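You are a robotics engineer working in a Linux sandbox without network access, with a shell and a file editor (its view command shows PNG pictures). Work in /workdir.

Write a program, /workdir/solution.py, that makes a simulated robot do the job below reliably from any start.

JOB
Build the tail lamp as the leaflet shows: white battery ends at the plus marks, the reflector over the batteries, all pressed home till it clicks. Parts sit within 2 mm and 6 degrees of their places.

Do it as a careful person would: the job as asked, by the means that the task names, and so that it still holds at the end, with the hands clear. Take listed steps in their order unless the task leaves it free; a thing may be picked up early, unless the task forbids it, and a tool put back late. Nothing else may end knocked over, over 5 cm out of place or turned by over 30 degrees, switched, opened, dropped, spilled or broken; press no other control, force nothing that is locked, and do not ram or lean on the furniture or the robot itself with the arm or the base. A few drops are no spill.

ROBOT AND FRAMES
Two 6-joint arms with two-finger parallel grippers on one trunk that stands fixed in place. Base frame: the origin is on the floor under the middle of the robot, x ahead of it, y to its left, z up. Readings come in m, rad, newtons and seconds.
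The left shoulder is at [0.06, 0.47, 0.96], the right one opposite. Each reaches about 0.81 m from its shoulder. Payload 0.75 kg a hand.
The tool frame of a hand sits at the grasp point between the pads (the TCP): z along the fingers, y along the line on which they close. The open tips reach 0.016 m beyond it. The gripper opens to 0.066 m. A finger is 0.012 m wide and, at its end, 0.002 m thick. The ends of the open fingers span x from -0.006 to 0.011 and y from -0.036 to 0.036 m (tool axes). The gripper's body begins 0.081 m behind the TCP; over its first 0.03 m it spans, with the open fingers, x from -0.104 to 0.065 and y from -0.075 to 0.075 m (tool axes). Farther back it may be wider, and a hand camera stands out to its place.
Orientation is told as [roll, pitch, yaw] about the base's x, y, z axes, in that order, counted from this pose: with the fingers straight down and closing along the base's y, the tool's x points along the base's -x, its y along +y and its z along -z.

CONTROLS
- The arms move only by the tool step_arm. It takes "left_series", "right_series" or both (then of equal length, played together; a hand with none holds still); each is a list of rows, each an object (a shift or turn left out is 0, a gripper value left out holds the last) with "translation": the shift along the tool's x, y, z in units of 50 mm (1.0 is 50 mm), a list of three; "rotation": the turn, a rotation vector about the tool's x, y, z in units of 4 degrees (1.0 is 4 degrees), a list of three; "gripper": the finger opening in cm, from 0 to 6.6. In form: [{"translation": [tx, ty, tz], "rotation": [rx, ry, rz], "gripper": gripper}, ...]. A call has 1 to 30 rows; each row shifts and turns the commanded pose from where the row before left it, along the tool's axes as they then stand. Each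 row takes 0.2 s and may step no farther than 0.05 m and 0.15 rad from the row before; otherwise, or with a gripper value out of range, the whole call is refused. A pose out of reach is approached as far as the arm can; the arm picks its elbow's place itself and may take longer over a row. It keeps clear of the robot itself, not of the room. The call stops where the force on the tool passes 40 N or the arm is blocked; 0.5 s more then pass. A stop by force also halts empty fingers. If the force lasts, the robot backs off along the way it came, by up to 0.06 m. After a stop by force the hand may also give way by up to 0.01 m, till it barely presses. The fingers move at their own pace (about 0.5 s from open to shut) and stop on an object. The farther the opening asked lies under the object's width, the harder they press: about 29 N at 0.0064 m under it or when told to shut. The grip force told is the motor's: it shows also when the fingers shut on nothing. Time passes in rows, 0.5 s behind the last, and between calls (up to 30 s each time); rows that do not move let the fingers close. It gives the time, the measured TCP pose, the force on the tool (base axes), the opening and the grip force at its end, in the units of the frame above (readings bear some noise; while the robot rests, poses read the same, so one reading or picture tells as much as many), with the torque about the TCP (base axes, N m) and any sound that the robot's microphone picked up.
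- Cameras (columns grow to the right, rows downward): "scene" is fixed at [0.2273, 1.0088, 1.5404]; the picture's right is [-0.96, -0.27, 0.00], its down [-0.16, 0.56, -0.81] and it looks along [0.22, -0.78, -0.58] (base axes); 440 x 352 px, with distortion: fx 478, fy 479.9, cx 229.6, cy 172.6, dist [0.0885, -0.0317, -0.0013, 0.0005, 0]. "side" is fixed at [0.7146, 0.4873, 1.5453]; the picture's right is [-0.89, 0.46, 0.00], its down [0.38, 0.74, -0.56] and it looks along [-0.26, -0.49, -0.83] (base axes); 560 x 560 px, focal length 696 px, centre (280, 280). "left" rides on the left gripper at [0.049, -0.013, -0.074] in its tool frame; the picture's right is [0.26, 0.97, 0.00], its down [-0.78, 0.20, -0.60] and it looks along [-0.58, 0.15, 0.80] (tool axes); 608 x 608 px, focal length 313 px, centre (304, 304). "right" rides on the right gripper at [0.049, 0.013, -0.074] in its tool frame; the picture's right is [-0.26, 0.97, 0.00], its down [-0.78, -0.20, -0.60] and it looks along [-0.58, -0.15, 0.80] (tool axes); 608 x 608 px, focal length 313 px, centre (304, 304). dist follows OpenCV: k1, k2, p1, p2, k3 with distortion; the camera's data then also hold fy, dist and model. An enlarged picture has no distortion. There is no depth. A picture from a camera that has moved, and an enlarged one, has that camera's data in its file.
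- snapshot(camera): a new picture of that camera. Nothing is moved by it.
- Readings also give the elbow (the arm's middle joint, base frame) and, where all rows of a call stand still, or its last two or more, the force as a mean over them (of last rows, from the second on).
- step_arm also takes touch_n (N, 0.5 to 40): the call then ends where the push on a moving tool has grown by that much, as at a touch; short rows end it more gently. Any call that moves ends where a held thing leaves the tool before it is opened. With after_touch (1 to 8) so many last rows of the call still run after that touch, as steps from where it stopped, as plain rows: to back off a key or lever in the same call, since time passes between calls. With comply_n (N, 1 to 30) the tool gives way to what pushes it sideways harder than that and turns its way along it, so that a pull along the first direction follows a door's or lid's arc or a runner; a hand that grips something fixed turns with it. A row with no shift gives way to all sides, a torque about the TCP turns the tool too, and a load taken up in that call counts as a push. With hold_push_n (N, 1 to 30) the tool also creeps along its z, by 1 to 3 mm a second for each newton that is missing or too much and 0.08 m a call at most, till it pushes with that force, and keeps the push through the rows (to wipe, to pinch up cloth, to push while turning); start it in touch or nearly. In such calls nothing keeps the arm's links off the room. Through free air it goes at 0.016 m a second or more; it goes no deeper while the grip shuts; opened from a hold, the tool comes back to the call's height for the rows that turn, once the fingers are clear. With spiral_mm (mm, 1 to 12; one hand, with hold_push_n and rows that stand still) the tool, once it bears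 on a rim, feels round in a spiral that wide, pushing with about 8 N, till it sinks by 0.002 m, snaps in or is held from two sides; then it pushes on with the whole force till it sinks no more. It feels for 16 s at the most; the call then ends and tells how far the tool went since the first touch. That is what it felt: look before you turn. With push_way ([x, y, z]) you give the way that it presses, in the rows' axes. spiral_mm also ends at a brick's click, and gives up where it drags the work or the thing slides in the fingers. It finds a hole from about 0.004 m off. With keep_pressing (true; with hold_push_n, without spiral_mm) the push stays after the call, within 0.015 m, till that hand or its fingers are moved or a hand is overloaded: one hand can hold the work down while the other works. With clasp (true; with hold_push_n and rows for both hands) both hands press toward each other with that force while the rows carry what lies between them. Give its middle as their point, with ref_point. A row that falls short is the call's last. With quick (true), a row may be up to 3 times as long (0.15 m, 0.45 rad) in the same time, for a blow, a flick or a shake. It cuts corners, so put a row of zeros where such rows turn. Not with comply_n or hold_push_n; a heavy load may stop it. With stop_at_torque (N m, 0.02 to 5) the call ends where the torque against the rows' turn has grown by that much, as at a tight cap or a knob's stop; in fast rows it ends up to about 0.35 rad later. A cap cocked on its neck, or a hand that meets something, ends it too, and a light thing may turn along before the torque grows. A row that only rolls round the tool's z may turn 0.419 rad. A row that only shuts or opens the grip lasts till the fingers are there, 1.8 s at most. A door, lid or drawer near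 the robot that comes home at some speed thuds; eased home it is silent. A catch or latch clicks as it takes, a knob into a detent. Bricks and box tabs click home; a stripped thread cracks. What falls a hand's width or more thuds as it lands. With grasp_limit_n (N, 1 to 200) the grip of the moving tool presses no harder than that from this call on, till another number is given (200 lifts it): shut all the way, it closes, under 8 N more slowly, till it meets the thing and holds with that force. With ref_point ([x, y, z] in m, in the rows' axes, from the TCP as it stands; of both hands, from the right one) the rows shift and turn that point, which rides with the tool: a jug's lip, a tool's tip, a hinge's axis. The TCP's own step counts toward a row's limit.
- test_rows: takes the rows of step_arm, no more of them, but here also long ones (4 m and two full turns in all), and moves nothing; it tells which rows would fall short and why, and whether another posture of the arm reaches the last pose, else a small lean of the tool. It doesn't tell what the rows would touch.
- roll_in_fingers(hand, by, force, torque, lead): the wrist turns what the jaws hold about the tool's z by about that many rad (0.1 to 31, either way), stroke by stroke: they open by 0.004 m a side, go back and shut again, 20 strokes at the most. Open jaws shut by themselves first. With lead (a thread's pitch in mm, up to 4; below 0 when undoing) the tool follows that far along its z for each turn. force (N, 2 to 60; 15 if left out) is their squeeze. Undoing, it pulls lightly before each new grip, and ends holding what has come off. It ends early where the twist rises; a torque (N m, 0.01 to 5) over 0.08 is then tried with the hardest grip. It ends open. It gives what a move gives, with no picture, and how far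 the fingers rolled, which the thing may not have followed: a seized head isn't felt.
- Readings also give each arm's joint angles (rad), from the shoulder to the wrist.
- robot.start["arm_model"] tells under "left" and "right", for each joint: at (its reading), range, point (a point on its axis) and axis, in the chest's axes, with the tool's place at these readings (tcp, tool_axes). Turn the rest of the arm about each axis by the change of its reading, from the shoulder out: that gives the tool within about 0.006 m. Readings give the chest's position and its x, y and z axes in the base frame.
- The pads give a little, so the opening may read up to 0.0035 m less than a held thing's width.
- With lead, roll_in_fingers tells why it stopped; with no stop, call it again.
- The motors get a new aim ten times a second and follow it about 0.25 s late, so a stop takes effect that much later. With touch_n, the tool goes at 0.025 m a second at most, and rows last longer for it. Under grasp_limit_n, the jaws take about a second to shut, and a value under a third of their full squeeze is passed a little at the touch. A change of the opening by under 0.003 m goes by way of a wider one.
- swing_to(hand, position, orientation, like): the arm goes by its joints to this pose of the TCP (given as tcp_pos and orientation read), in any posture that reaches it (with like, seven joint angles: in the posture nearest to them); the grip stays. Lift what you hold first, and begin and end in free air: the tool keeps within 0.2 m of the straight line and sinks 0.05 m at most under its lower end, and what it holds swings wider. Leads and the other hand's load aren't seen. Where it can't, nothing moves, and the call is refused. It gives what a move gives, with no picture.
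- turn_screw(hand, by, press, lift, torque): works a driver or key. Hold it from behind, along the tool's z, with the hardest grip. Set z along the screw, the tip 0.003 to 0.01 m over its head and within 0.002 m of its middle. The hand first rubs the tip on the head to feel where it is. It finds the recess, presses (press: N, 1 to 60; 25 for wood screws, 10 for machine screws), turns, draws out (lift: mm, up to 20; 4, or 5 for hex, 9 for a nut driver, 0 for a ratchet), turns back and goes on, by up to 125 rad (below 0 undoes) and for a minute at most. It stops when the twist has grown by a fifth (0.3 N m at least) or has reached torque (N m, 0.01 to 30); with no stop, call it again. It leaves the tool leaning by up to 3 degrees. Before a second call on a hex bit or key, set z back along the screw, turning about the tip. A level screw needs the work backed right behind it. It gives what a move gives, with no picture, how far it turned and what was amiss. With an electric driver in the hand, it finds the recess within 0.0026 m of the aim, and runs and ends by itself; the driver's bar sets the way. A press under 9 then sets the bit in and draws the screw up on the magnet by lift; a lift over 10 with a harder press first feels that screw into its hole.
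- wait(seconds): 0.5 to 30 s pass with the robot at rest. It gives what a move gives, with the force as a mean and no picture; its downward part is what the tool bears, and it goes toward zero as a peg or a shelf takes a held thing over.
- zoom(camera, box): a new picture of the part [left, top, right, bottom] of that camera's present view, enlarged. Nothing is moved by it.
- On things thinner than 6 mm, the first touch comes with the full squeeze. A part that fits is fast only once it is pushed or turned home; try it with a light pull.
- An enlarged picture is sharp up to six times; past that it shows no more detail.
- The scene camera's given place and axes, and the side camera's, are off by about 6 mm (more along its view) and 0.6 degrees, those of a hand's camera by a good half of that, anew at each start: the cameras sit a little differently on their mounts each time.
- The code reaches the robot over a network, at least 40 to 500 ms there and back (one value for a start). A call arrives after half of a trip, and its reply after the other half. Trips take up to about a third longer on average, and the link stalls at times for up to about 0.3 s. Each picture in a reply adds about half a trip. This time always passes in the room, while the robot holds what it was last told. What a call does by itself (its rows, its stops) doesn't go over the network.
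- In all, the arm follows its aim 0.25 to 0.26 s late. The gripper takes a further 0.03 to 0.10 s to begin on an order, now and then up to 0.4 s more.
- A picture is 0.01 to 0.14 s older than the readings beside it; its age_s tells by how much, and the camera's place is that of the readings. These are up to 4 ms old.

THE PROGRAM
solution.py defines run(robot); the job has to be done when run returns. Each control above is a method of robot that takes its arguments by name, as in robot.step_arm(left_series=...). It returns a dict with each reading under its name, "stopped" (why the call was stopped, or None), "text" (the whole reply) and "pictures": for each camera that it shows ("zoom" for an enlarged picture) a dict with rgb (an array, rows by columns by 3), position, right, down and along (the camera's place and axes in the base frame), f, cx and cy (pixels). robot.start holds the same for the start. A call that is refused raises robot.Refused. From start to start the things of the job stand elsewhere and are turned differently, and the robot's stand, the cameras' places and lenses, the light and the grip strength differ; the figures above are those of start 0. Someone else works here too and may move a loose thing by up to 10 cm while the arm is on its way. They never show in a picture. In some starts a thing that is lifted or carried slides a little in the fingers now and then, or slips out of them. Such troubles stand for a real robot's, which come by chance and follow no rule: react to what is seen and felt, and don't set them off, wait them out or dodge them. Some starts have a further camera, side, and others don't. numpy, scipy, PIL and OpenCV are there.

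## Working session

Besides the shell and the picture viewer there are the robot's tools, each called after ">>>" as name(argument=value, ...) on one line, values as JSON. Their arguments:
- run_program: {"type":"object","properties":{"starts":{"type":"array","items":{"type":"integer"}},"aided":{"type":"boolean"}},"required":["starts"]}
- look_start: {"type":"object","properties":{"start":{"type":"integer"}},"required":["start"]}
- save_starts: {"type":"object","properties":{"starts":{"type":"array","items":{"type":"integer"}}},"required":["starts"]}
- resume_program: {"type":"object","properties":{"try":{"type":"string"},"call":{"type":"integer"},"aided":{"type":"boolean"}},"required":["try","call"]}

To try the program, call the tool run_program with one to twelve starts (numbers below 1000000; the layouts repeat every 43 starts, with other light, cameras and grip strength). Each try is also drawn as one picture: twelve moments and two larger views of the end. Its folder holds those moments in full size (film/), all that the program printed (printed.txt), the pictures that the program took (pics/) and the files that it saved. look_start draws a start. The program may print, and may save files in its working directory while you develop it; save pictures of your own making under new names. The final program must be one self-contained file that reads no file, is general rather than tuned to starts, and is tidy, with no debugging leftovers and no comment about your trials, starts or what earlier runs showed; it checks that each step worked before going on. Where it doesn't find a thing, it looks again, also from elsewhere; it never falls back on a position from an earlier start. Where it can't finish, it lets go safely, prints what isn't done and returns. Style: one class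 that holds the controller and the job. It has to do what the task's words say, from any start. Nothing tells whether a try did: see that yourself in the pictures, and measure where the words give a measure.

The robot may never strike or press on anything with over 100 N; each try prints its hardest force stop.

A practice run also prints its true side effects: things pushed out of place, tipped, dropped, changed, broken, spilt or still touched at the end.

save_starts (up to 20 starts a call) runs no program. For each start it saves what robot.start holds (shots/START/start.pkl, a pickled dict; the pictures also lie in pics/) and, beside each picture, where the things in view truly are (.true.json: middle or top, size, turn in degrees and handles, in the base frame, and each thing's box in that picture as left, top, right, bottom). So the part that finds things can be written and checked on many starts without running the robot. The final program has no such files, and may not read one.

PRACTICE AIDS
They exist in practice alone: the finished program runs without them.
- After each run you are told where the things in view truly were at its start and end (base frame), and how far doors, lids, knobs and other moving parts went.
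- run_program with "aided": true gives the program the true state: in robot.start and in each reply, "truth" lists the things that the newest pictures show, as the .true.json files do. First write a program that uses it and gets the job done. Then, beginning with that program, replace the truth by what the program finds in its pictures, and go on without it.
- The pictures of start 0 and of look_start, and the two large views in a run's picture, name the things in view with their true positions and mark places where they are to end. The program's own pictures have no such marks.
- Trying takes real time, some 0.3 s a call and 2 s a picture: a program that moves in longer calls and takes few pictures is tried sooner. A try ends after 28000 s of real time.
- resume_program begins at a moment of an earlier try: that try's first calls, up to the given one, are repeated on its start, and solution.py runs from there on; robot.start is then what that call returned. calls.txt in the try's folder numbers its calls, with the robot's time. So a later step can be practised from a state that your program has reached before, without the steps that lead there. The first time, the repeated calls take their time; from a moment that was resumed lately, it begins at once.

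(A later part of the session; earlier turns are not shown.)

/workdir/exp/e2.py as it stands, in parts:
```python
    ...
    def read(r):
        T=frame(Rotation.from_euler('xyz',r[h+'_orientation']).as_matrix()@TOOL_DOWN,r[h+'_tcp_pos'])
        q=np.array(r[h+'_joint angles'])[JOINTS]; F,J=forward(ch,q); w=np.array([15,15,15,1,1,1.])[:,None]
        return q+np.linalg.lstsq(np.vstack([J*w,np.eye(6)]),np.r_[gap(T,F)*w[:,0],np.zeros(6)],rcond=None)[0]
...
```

```bash
cd /workdir && cat src/arms.py src/find.py src/calib.py
```

```text
from fit import *

# ---------------------------------------------------------------- kinematics

JOINTS = [0, 1, 3, 4, 5, 6]
TOOL_DOWN = np.diag([-1.0, 1.0, -1.0])
TIP = np.array([4.5, 0.0, 16.0]) * MM
STRAIGHT_ELBOW = 0.33
WIDE_OPEN = 0.066
TABLE_GUESS = 0.74
TRUNK_EDGE = np.array([0.17, 0.0, -0.118])  # the top front edge of the plate that bears the arms, in the chest's frame


def chain_of(model, chest):
    """An arm's joint axes and its tool's pose at known joint angles, in the base frame."""
    points = carry(chest, np.array(model["point"])[JOINTS])
    home = chest @ frame(np.array(model["tool_axes"]).T, model["tcp"])
    upper, fore = points[2] - points[1], points[4] - points[2]
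    return SimpleNamespace(
        at=np.array(model["at"])[JOINTS], limits=np.array(model["range"])[JOINTS], points=points,
        axes=unit(np.array(model["axis"])[JOINTS]) @ chest[:3, :3].T, home=home, shoulder=points[1],
        trunk=carry(chest, TRUNK_EDGE), wrist=carry(inv(home), points[4]), lengths=np.linalg.norm([upper, fore], axis=1))


def dot(a, b):
    return (a * b).sum(-1)


def spun(vector, axis, angle):
    along, angle = axis * dot(axis, vector)[..., None], np.asarray(angle)[..., None]
    return along + (vector - along) * np.cos(angle) + np.cross(axis, vector) * np.sin(angle)


def angle_about(axis, a, b):
    return np.arctan2(dot(axis, np.cross(a, b)), dot(a, b) - dot(axis, a) * dot(axis, b))


def forward(chain, q):
    """The tool's pose, and its shift and turn for each joint (base axes)."""
    R, t = np.eye(3), np.zeros(3)
    axes, points = np.zeros((6, 3)), np.zeros((6, 3))
    for j in range(6):
        axes[j], points[j] = R @ chain.axes[j], R @ chain.points[j] + t
        R = R @ cv2.Rodrigues(chain.axes[j] * (q[j] - chain.at[j]))[0]
        t = points[j] - R @ chain.points[j]
    T = np.eye(4)
    T[:3, :3], T[:3, 3] = R @ chain.home[:3, :3], R @ chain.home[:3, 3] + t
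    return T, np.vstack([np.cross(axes, T[:3, 3] - points).T, axes.T])


def trunk_room(chain, postures, points):
    """For each posture, how far points of the tool stay in front of the trunk's plate or above it."""
    points = carry(chain.home, points)
    for j in range(5, -1, -1):
        points = chain.points[j] + spun(points - chain.points[j], chain.axes[j], postures[:, j, None] - chain.at[j])
    return (points - chain.trunk)[..., ::2].max(2).min(1)


def gap(goal, T):
    """The shift and turn (base axes) from a pose to a goal."""
    return np.r_[goal[:3, 3] - T[:3, 3], Rotation.from_matrix(goal[:3, :3] @ T[:3, :3].T).as_rotvec()]


def wrist_of(chain, goal):
    return goal[..., :3, :3] @ chain.wrist + goal[..., :3, 3] - chain.shoulder


def inverse(chain, goal):
    """Joint angles with the elbow up for one pose of the tool or many. The elbow is straight where it falls short."""
    axes, points, (a, b) = chain.axes, chain.points, chain.lengths
    upper, fore, wrist = points[2] - points[1], points[4] - points[2], wrist_of(chain, goal)

    def bent(joint, before, after, cosine):
        bend = angle_about(axes[joint], before, after)
        return np.sign(bend) * np.arccos(np.clip(cosine, -1, 1)) - bend

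    swing = angle_about(axes[0], upper + fore, wrist)
    elbow = bent(2, upper, fore, (dot(wrist, wrist) - a * a - b * b) / (2 * a * b))
    lift = angle_about(axes[1], upper + spun(fore, axes[2], elbow), spun(wrist, axes[0], -swing))
    side, pointing = (spun(spun(goal[..., :3, :3] @ (axis @ chain.home[:3, :3]), axes[0], -swing), axes[1], -lift - elbow)
                      for axis in axes[4:])
    pitch = bent(4, axes[3], axes[5], dot(axes[3], pointing))
    turn = angle_about(axes[3], spun(axes[5], axes[4], pitch), pointing)
    roll = angle_about(axes[5], axes[4], spun(spun(side, axes[3], -turn), axes[4], -pitch))
    return wrap(chain.at + np.stack([swing, lift, elbow, turn, pitch, roll], -1))


def pinch(x=0.0, y=0.0, z=0.0, yaw=0.0, lean=0.0, heel=0.0):
    """The tool's pose with its fingertips at a point (mm) and the camera on the side that yaw gives.

    A positive lean lowers the camera and moves it outward; a heel lowers one of the fingers."""
    return shift(x, y, z) @ pose(yaw=yaw) @ pose(roll=heel) @ pose(pitch=lean) @ pose(roll=np.pi) @ pose(*-TIP)
from parts import *

# ---------------------------------------------------------------- finding parts by their colours

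def tints_of(rgb):
    """Brightness, redness and yellowness, which exposure and colour cast only shift."""
    red, green, blue = np.moveaxis(np.log(rgb.astype(np.float32) + 12), -1, 0)
    return np.dstack([0.6 * (red + green + blue) / 3, red - green, green - blue])


def stencil(part_kind, yaw):
    """A part's tints from above, less their mean, and the window in which they count."""
    half, cell, fine = part_kind.half, part_kind.cell, 4
    radius = int((np.linalg.norm(half) + 9) * MM / cell)

    def fill(canvas, polygon, value):
        points = carry(pose(yaw=yaw), np.c_[polygon, np.zeros(len(polygon))])[:, :2] * MM / cell + radius
        cv2.fillPoly(canvas, [np.rint((points + 0.5) * fine - 0.5).astype(np.int32)], value)

    size = 2 * radius + 1
    tints, window = np.zeros((size * fine, size * fine, 3), np.float32), np.zeros((size * fine, size * fine), np.float32)
    fill(window, outline(*half + 7, 6), 1)
    for polygon, tint in part_kind.paint:
        fill(tints, polygon, tuple(np.multiply(tint, [0.6, 1, 1])))
    if part_kind is KINDS["seal"]:
        fill(window, outline(*half - 10), 0)
    tints, window = (cv2.resize(a, (size, size), interpolation=cv2.INTER_AREA) for a in (tints, window))
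    tints = cv2.GaussianBlur(tints, (0, 0), 0.6).transpose(2, 0, 1)
    window /= window.sum()
    tints -= (tints * window).sum((1, 2), keepdims=True)
    return np.vstack([tints * window / np.sqrt((tints ** 2 * window).sum()), window[None]])


def clear_of(view, covers):
    """Which pixels the given solids (camera frame) leave free."""
    grid = np.stack(np.meshgrid(*[np.arange(2, n, 4) for n in view.size]), -1)
    rays = np.c_[(grid.reshape(-1, 2) - view.centre) / view.f, np.ones(grid.size // 2)]
    free = ~hidden(rays, np.zeros(3), covers, 1.5 * MM)
    return cv2.resize(free.reshape(grid.shape[:2]).astype(np.float32), tuple(view.size.tolist()))


def likely_places(view, camera, clear, part_kind, height, low, high, count):
    """The poses at which a part, lying at a height within a rectangle, looks most like the picture."""
    half, cell = part_kind.half, part_kind.cell
    rim = half.max() * MM
    xs, ys = (a - rim + cell * np.arange(fft.next_fast_len(int((b - a + 2 * rim) / cell) + 12, True))
              for a, b in zip(low, high))
    grid = np.stack(np.meshgrid(xs, ys, [height + (min(part_kind.top, 3) if part_kind.foot else 0.5 * part_kind.top + 2) * MM]), -1)[:, :, 0]
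    pixels = project(view, carry(inv(camera), grid))
    blur = max(cell * view.f / (camera[2, 3] - height) / 3.5, 0.3)
    tints = lookup(cv2.GaussianBlur(tints_of(view.rgb), (0, 0), blur), pixels).transpose(2, 0, 1)
    shown = (lookup(clear, pixels) > 0.5) & (pixels >= 0).all(2) & (pixels < view.size).all(2)
    if not shown.any():
        return []
    tints = (tints - np.median(tints[:, shown], axis=1)[:, None, None]) * shown
    layers = fft.rfft2(np.vstack([tints, [(tints ** 2).sum(0), shown]]).astype(np.float32))
    best, best_yaw = np.zeros(shown.shape), np.zeros(shown.shape)
    for yaw in np.arange(0, 180 if part_kind.turnable else 360, 5 if part_kind is KINDS["seal"] else 15) * DEG:
        pattern = stencil(part_kind, yaw)
        spectra = fft.rfft2(pattern, shown.shape).conj()
        sums = fft.irfft2(np.vstack([layers * spectra[3], [(layers[:3] * spectra[:3]).sum(0)]]), shown.shape)
        spread = np.maximum(sums[3] - (sums[:3] ** 2).sum(0), 0)
        score = np.roll(sums[5] / np.sqrt(spread + 0.002) * (sums[4] > 0.75), pattern.shape[1] // 2, (0, 1))
        best_yaw[score > best] = yaw
        best = np.maximum(best, score)
    best *= ((grid[..., :2] >= low) & (grid[..., :2] <= high)).all(2)
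    places = []
    for _ in range(count):
        row, column = np.unravel_index(best.argmax(), best.shape)
        places.append((best[row, column], pose(xs[column], ys[row], height, best_yaw[row, column])))
        best[np.hypot(grid[..., 0] - xs[column], grid[..., 1] - ys[row]) < (half.min() + 15) * MM] = 0
    return places


def bare_table(looks, points):
    """Which of a grid of points on the table have its plain colour in some view (view, camera, covers)."""
    bare = np.zeros(points.shape[:2], bool)
    for view, camera, covers in looks:
        pixels = project(view, carry(inv(camera), points))
        shown = (lookup(clear_of(view, covers), pixels) > 0.9) & (pixels >= 0).all(2) & (pixels < view.size).all(2)
        if shown.mean() > 0.2:
            tints = lookup(cv2.GaussianBlur(tints_of(view.rgb), (0, 0), 1.5), pixels)
            bare |= shown & (np.abs(tints - np.median(tints[shown], axis=0)) < [0.2, 0.07, 0.1]).all(2)
    return bare
from find import *

# ---------------------------------------------------------------- what the pictures tell of the arms

ERROR_SIZES = np.r_[np.full(6, 0.04), 1e-4, 0.04, 0.04, 1e-4, 0.04, 1e-4, doubt(1, 1, 0.3, 0.3)]
SIGHTING_NOISE = doubt(0.5, 0.5, 0.25, 0.25)


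def true_tool(arm, q):
    """The tool's pose for read joint angles, and how the joints' and the mount's errors move it."""
    offset, sag, mount = np.split(arm.errors, 3)
    load = forward(arm.chain, q)[1][2]
    T, moves = forward(arm.chain, q + offset + sag * load)
    return T @ untwist(mount), np.c_[moves, moves * load, np.kron(np.eye(2), T[:3, :3])]


def read_joints(arm, goal):
    """The joint readings at which the tool truly has a pose, or None if there are none."""
    offset, sag, mount = np.split(arm.errors, 3)
    goal = goal @ inv(untwist(mount))
    q = inverse(arm.chain, goal)
    T, moves = forward(arm.chain, q)
    q = q + np.linalg.solve(moves.T @ moves + 1e-5 * np.eye(6), moves.T @ gap(goal, T))
    reached = np.linalg.norm(gap(goal, T)[:3]) < 2 * MM
    q = q - offset - sag * forward(arm.chain, q - offset)[1][2]
    low, high = arm.chain.limits.T
    return q if np.all((q > low + 0.06) & (q < high - 0.06)) and q[2] > STRAIGHT_ELBOW and reached else None


def adjust(arms, sightings, table):
    """Fit the arms' errors and the poses of the sighted things to all sightings. Returns the table's height."""
    spots = list({id(s.spot): s.spot for s in sightings}.values())
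    column = {id(spot): 37 + 6 * k for k, spot in enumerate(spots)}
    size = 37 + 6 * len(spots)
    for rounds in range(4):
        normal, pull = np.zeros((size, size)), np.zeros(size)

        def add(columns, slope, miss, weight):
            normal[np.ix_(columns, columns)] += slope.T @ weight @ slope
            pull[columns] -= slope.T @ weight @ miss

        for arm in arms:
            add(18 * arm.index + np.arange(18), np.eye(18), arm.errors, np.diag(ERROR_SIZES ** -2))
        add([36], np.eye(1), np.array([table - TABLE_GUESS]), np.eye(1) / (4 * MM) ** 2)
        for spot in spots:
            slope = np.c_[np.eye(6), -np.eye(6)[2]]
            miss = np.r_[0, 0, spot.pose[2, 3] - table - spot.height, spot.pose[2, 1], -spot.pose[2, 0], 0]
            odd = np.sum((miss / spot.slack) ** 2) / 100 * (rounds > 1)
            add(np.r_[column[id(spot)] + np.arange(6), 36], slope, miss, np.diag(spot.slack ** -2) / (1 + odd ** 2))
        for s in sightings:
            tool, moves = true_tool(s.arm, s.q)
            seen = tool @ s.arm.eye @ s.T
            moves[:3] += np.cross(moves[3:].T, seen[:3, 3] - tool[:3, 3]).T
            miss = twist(inv(s.spot.pose) @ seen)
            weight = s.weight @ np.linalg.inv(np.eye(6) + SIGHTING_NOISE[:, None] ** 2 * s.weight)
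            add(np.r_[18 * s.arm.index + np.arange(18), column[id(s.spot)] + np.arange(6)],
                np.c_[np.kron(np.eye(2), s.spot.pose[:3, :3].T) @ moves, -np.eye(6)],
                miss, weight / (1 + miss @ weight @ miss / 20))
        step = np.linalg.solve(normal, pull)
        for arm in arms:
            arm.errors = arm.errors + step[18 * arm.index:18 * arm.index + 18]
        for spot in spots:
            spot.pose = spot.pose @ untwist(step[column[id(spot)]:][:6])
        table += step[36]
    return table
```

```bash
cd /workdir && cat src/shapes.py | sed -n 1,102p; cat > t17.py <<'E'
import re,glob,cv2,numpy as np,os
ims=[]
for s in [14,15,18,2,0,16,13,19,9,1]:
    R=f'runs/026_start{s}'
    L=open(R+'/log.txt').read().split('\n')
    ns=[int(l.split()[0]) for l in L if 'LIE seal' in l]
    pics=sorted(int(os.path.basename(p).split('_')[0]) for p in glob.glob(R+'/pics/*_zoom.png')+glob.glob(R+'/pics/*_left.png')+glob.glob(R+'/pics/*_right.png'))
    print(s,ns,[p for p in pics if ns[0]-8<p<ns[-1]+8])
E
python3 t17.py
```

```text
from geom import *

# ---------------------------------------------------------------- shapes (given in mm)

def outline(half_x, half_y, radius=0.0, x=0.0, y=0.0):
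    """A rectangle with rounded corners, counter-clockwise."""
    points = []
    for k, (sx, sy) in enumerate([(1, 1), (-1, 1), (-1, -1), (1, -1)]):
        for a in (k + np.linspace(0, 1, 4 if radius else 1)) * np.pi / 2:
            points.append([x + sx * (half_x - radius) + radius * np.cos(a),
                           y + sy * (half_y - radius) + radius * np.sin(a)])
    return np.array(points)


def disc(radius, x=0.0, y=0.0, count=20):
    a = np.arange(count) * 2 * np.pi / count
    radius = radius / np.cos(np.pi / count)
    return np.c_[x + radius * np.cos(a), y + radius * np.sin(a)]


def pieces(length, spacing):
    return max(1, int(round(length / spacing)))


def line(a, b, spacing=1.5):
    """Edge samples, as rows of point and direction."""
    a, b = np.asarray(a, float), np.asarray(b, float)
    n = pieces(np.linalg.norm(b - a), spacing)
    points = a + np.outer((np.arange(n) + 0.5) / n, b - a)
    return np.c_[points * MM, np.tile(unit(b - a), (n, 1))]


def loop(polygon, z, spacing=1.5):
    corners = np.c_[polygon, np.full(len(polygon), z)]
    return np.vstack([line(a, b, spacing) for a, b in zip(corners, np.roll(corners, -1, 0))])


def posts(polygon, z0, z1):
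    return np.vstack([line([x, y, z0], [x, y, z1]) for x, y in polygon])


def prism(polygon, z0, z1):
    """A convex solid, as rows of outward normal and offset."""
    along = unit(np.roll(polygon, -1, 0) - polygon)
    normals = np.c_[along[:, 1], -along[:, 0], np.zeros(len(polygon))]
    sides = np.c_[normals, (normals[:, :2] * polygon).sum(1) * MM]
    return np.vstack([sides, [0, 0, 1, z1 * MM], [0, 0, -1, -z0 * MM]])


def hull(points):
    planes = ConvexHull(np.array(points) * MM).equations
    return np.unique(np.round(planes * [1, 1, 1, -1], 6), axis=0)


def fence(outer, inner, z0, z1, x=0.0):
    """The four solids of a rectangular wall."""
    (ox, oy), (ix, iy) = outer, inner
    return ([prism(outline((ox - ix) / 2, iy, x=x + s * (ox + ix) / 2), z0, z1) for s in (1, -1)]
            + [prism(outline(ix, (oy - iy) / 2, x=x, y=s * (oy + iy) / 2), z0, z1) for s in (1, -1)])


def rod(a, b, radius):
    """A cylinder, whose outline depends on the point of view."""
    edge = line(a, b, 1.0)
    return np.c_[edge, np.full(len(edge), radius * MM)]


def shape(edges, solids, rods=()):
    return SimpleNamespace(edges=np.vstack(edges), solids=list(solids),
                           rods=np.vstack(rods) if len(rods) else np.zeros((0, 7)))


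def moved(form, T):
    def lines(rows):
        return np.c_[carry(T, rows[:, :3]), rows[:, 3:6] @ T[:3, :3].T, rows[:, 6:]]

    def planes(rows):
        normals = rows[:, :3] @ T[:3, :3].T
        return np.c_[normals, rows[:, 3] + normals @ T[:3, 3]]

    return SimpleNamespace(edges=lines(form.edges), rods=lines(form.rods),
                           solids=[planes(s) for s in form.solids])


def joined(forms):
    return shape([f.edges for f in forms], [s for f in forms for s in f.solids],
                 [f.rods for f in forms])


def hidden(points, eye, solids, margin=0.0):
    """Which points have a solid between them and the eye."""
    out = np.zeros(len(points), bool)
    rays = points - eye
    reach = 1 - 0.5 * MM / np.linalg.norm(rays, axis=1)
    for solid in solids:
        slope = rays @ solid[:, :3].T
        slope[np.abs(slope) < 1e-12] = 1e-12
        t = (solid[:, 3] + margin - solid[:, :3] @ eye) / slope
        enter = np.where(slope < 0, t, 0).max(1)
        leave = np.where(slope > 0, t, np.inf).min(1)
        out |= enter < np.minimum(leave, reach)
    return out
14 [211, 215] [207, 209, 214, 218, 221]
15 [281] [275, 281, 284, 287]
18 [228, 236, 238, 242, 244, 248, 250, 254, 290, 294] [224, 227, 231, 236, 238, 241, 243, 251, 255, 259, 269, 277, 280, 284, 286, 290, 293, 297]
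2 [191, 195, 197, 201, 203, 207, 209, 213] [184, 187, 190, 196, 198, 201, 203, 214, 216, 218]
0 [234, 238, 241] [230, 232, 236, 241, 246, 248]
16 [219, 224] [222, 226, 229]
13 [248, 256, 258, 262, 264, 268, 270, 274, 305, 309, 312, 316, 318, 323, 326, 331, 362, 366, 371, 376] [249, 252, 255, 261, 263, 265, 267, 272, 274, 279, 288, 297, 299, 303, 306, 310, 312, 316, 325, 327, 328, 330, 338, 340, 343, 349, 354, 357, 361, 363, 369, 372, 377]
19 [307, 311] [304, 307, 313, 316]
9 [255, 259] [248, 255, 258, 261, 266]
1 [239, 243] [241, 243, 247]
```

```bash
cd /workdir && cat > t17.py <<'E'
import re,glob,cv2,numpy as np,os
sel=[(14,214),(14,218),(15,284),(18,238),(18,293),(2,203),(2,214),(0,246),(16,226),(13,267),(19,313),(9,261)]
ims=[]
for s,n in sel:
    p=glob.glob(f'runs/026_start{s}/pics/{n:03d}_*.png')[0]
    im=cv2.imread(p); g=im.mean(2); t=np.percentile(g,70)
    o=im.copy(); o[g<0.75*t]=(o[g<0.75*t]*[1,0.3,0.3]+[100,0,0]).clip(0,255)
    o[g>1.05*t]=(o[g>1.05*t]*[0.5,1,1]).clip(0,255)
    o=cv2.resize(o,(390,390)); cv2.putText(o,f'{s} {n} {t:.0f}',(5,20),0,0.6,(0,0,255),2); ims.append(o)
cv2.imwrite('v/a.png',np.vstack([np.hstack(ims[i:i+4]) for i in (0,4,8)]))
E
python3 t17.py
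```

```text
(no output)
```

View /workdir/v/a.png

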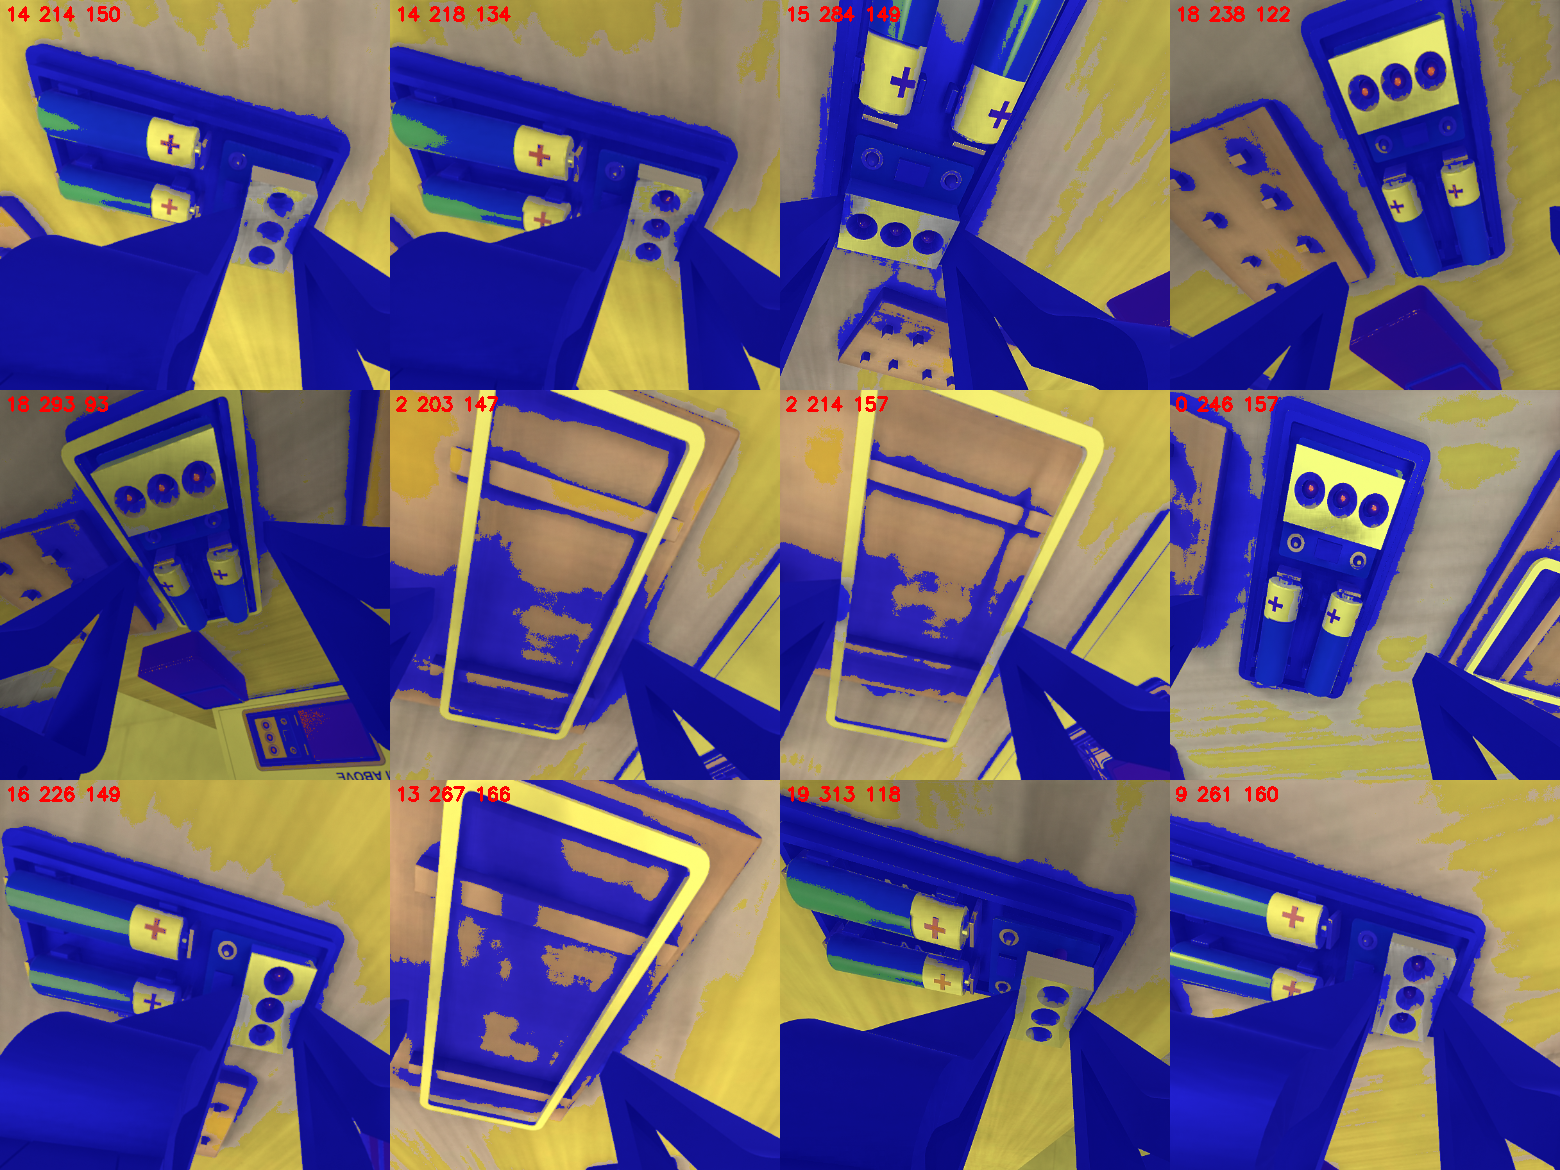

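```bash
cd /workdir && cat > pm.py <<'E'
import glob,os
def picmap(R):
    calls=[int(l.split()[0]) for l in open(R+'/calls.txt') if l.split() and l.split()[-1] in('zoom','snapshot')]
    pics=sorted((int(os.path.basename(p).split('_')[0]),p) for p in glob.glob(R+'/pics/*.png'))
    pics=[p for n,p in pics if n>0]
    assert len(pics)==len(calls),(len(pics),len(calls))
    return dict(zip(calls,pics))
E
cat > t17.py <<'E'
import re,glob,cv2,numpy as np,os
from pm import picmap
sel=[(14,215),(14,218),(15,284),(18,238),(18,294),(2,195),(2,213),(0,241),(16,224),(13,376),(19,311),(9,259)]
ims=[]
for s,n in sel:
    m=picmap(f'runs/026_start{s}'); p=m[min(k for k in m if k>=n)]
    im=cv2.imread(p); g=im.mean(2); t=np.percentile(g,70)
    o=im.copy(); o[g<0.75*t]=(o[g<0.75*t]*[1,0.3,0.3]+[100,0,0]).clip(0,255)
    o[g>1.05*t]=(o[g>1.05*t]*[0.5,1,1]).clip(0,255)
    o=cv2.resize(o,(390,390)); cv2.putText(o,f'{s} {n} {t:.0f}',(5,20),0,0.6,(0,0,255),2); ims.append(o)
cv2.imwrite('v/a.png',np.vstack([np.hstack(ims[i:i+4]) for i in (0,4,8)]))
E
python3 t17.py
```

```text
(no output)
```

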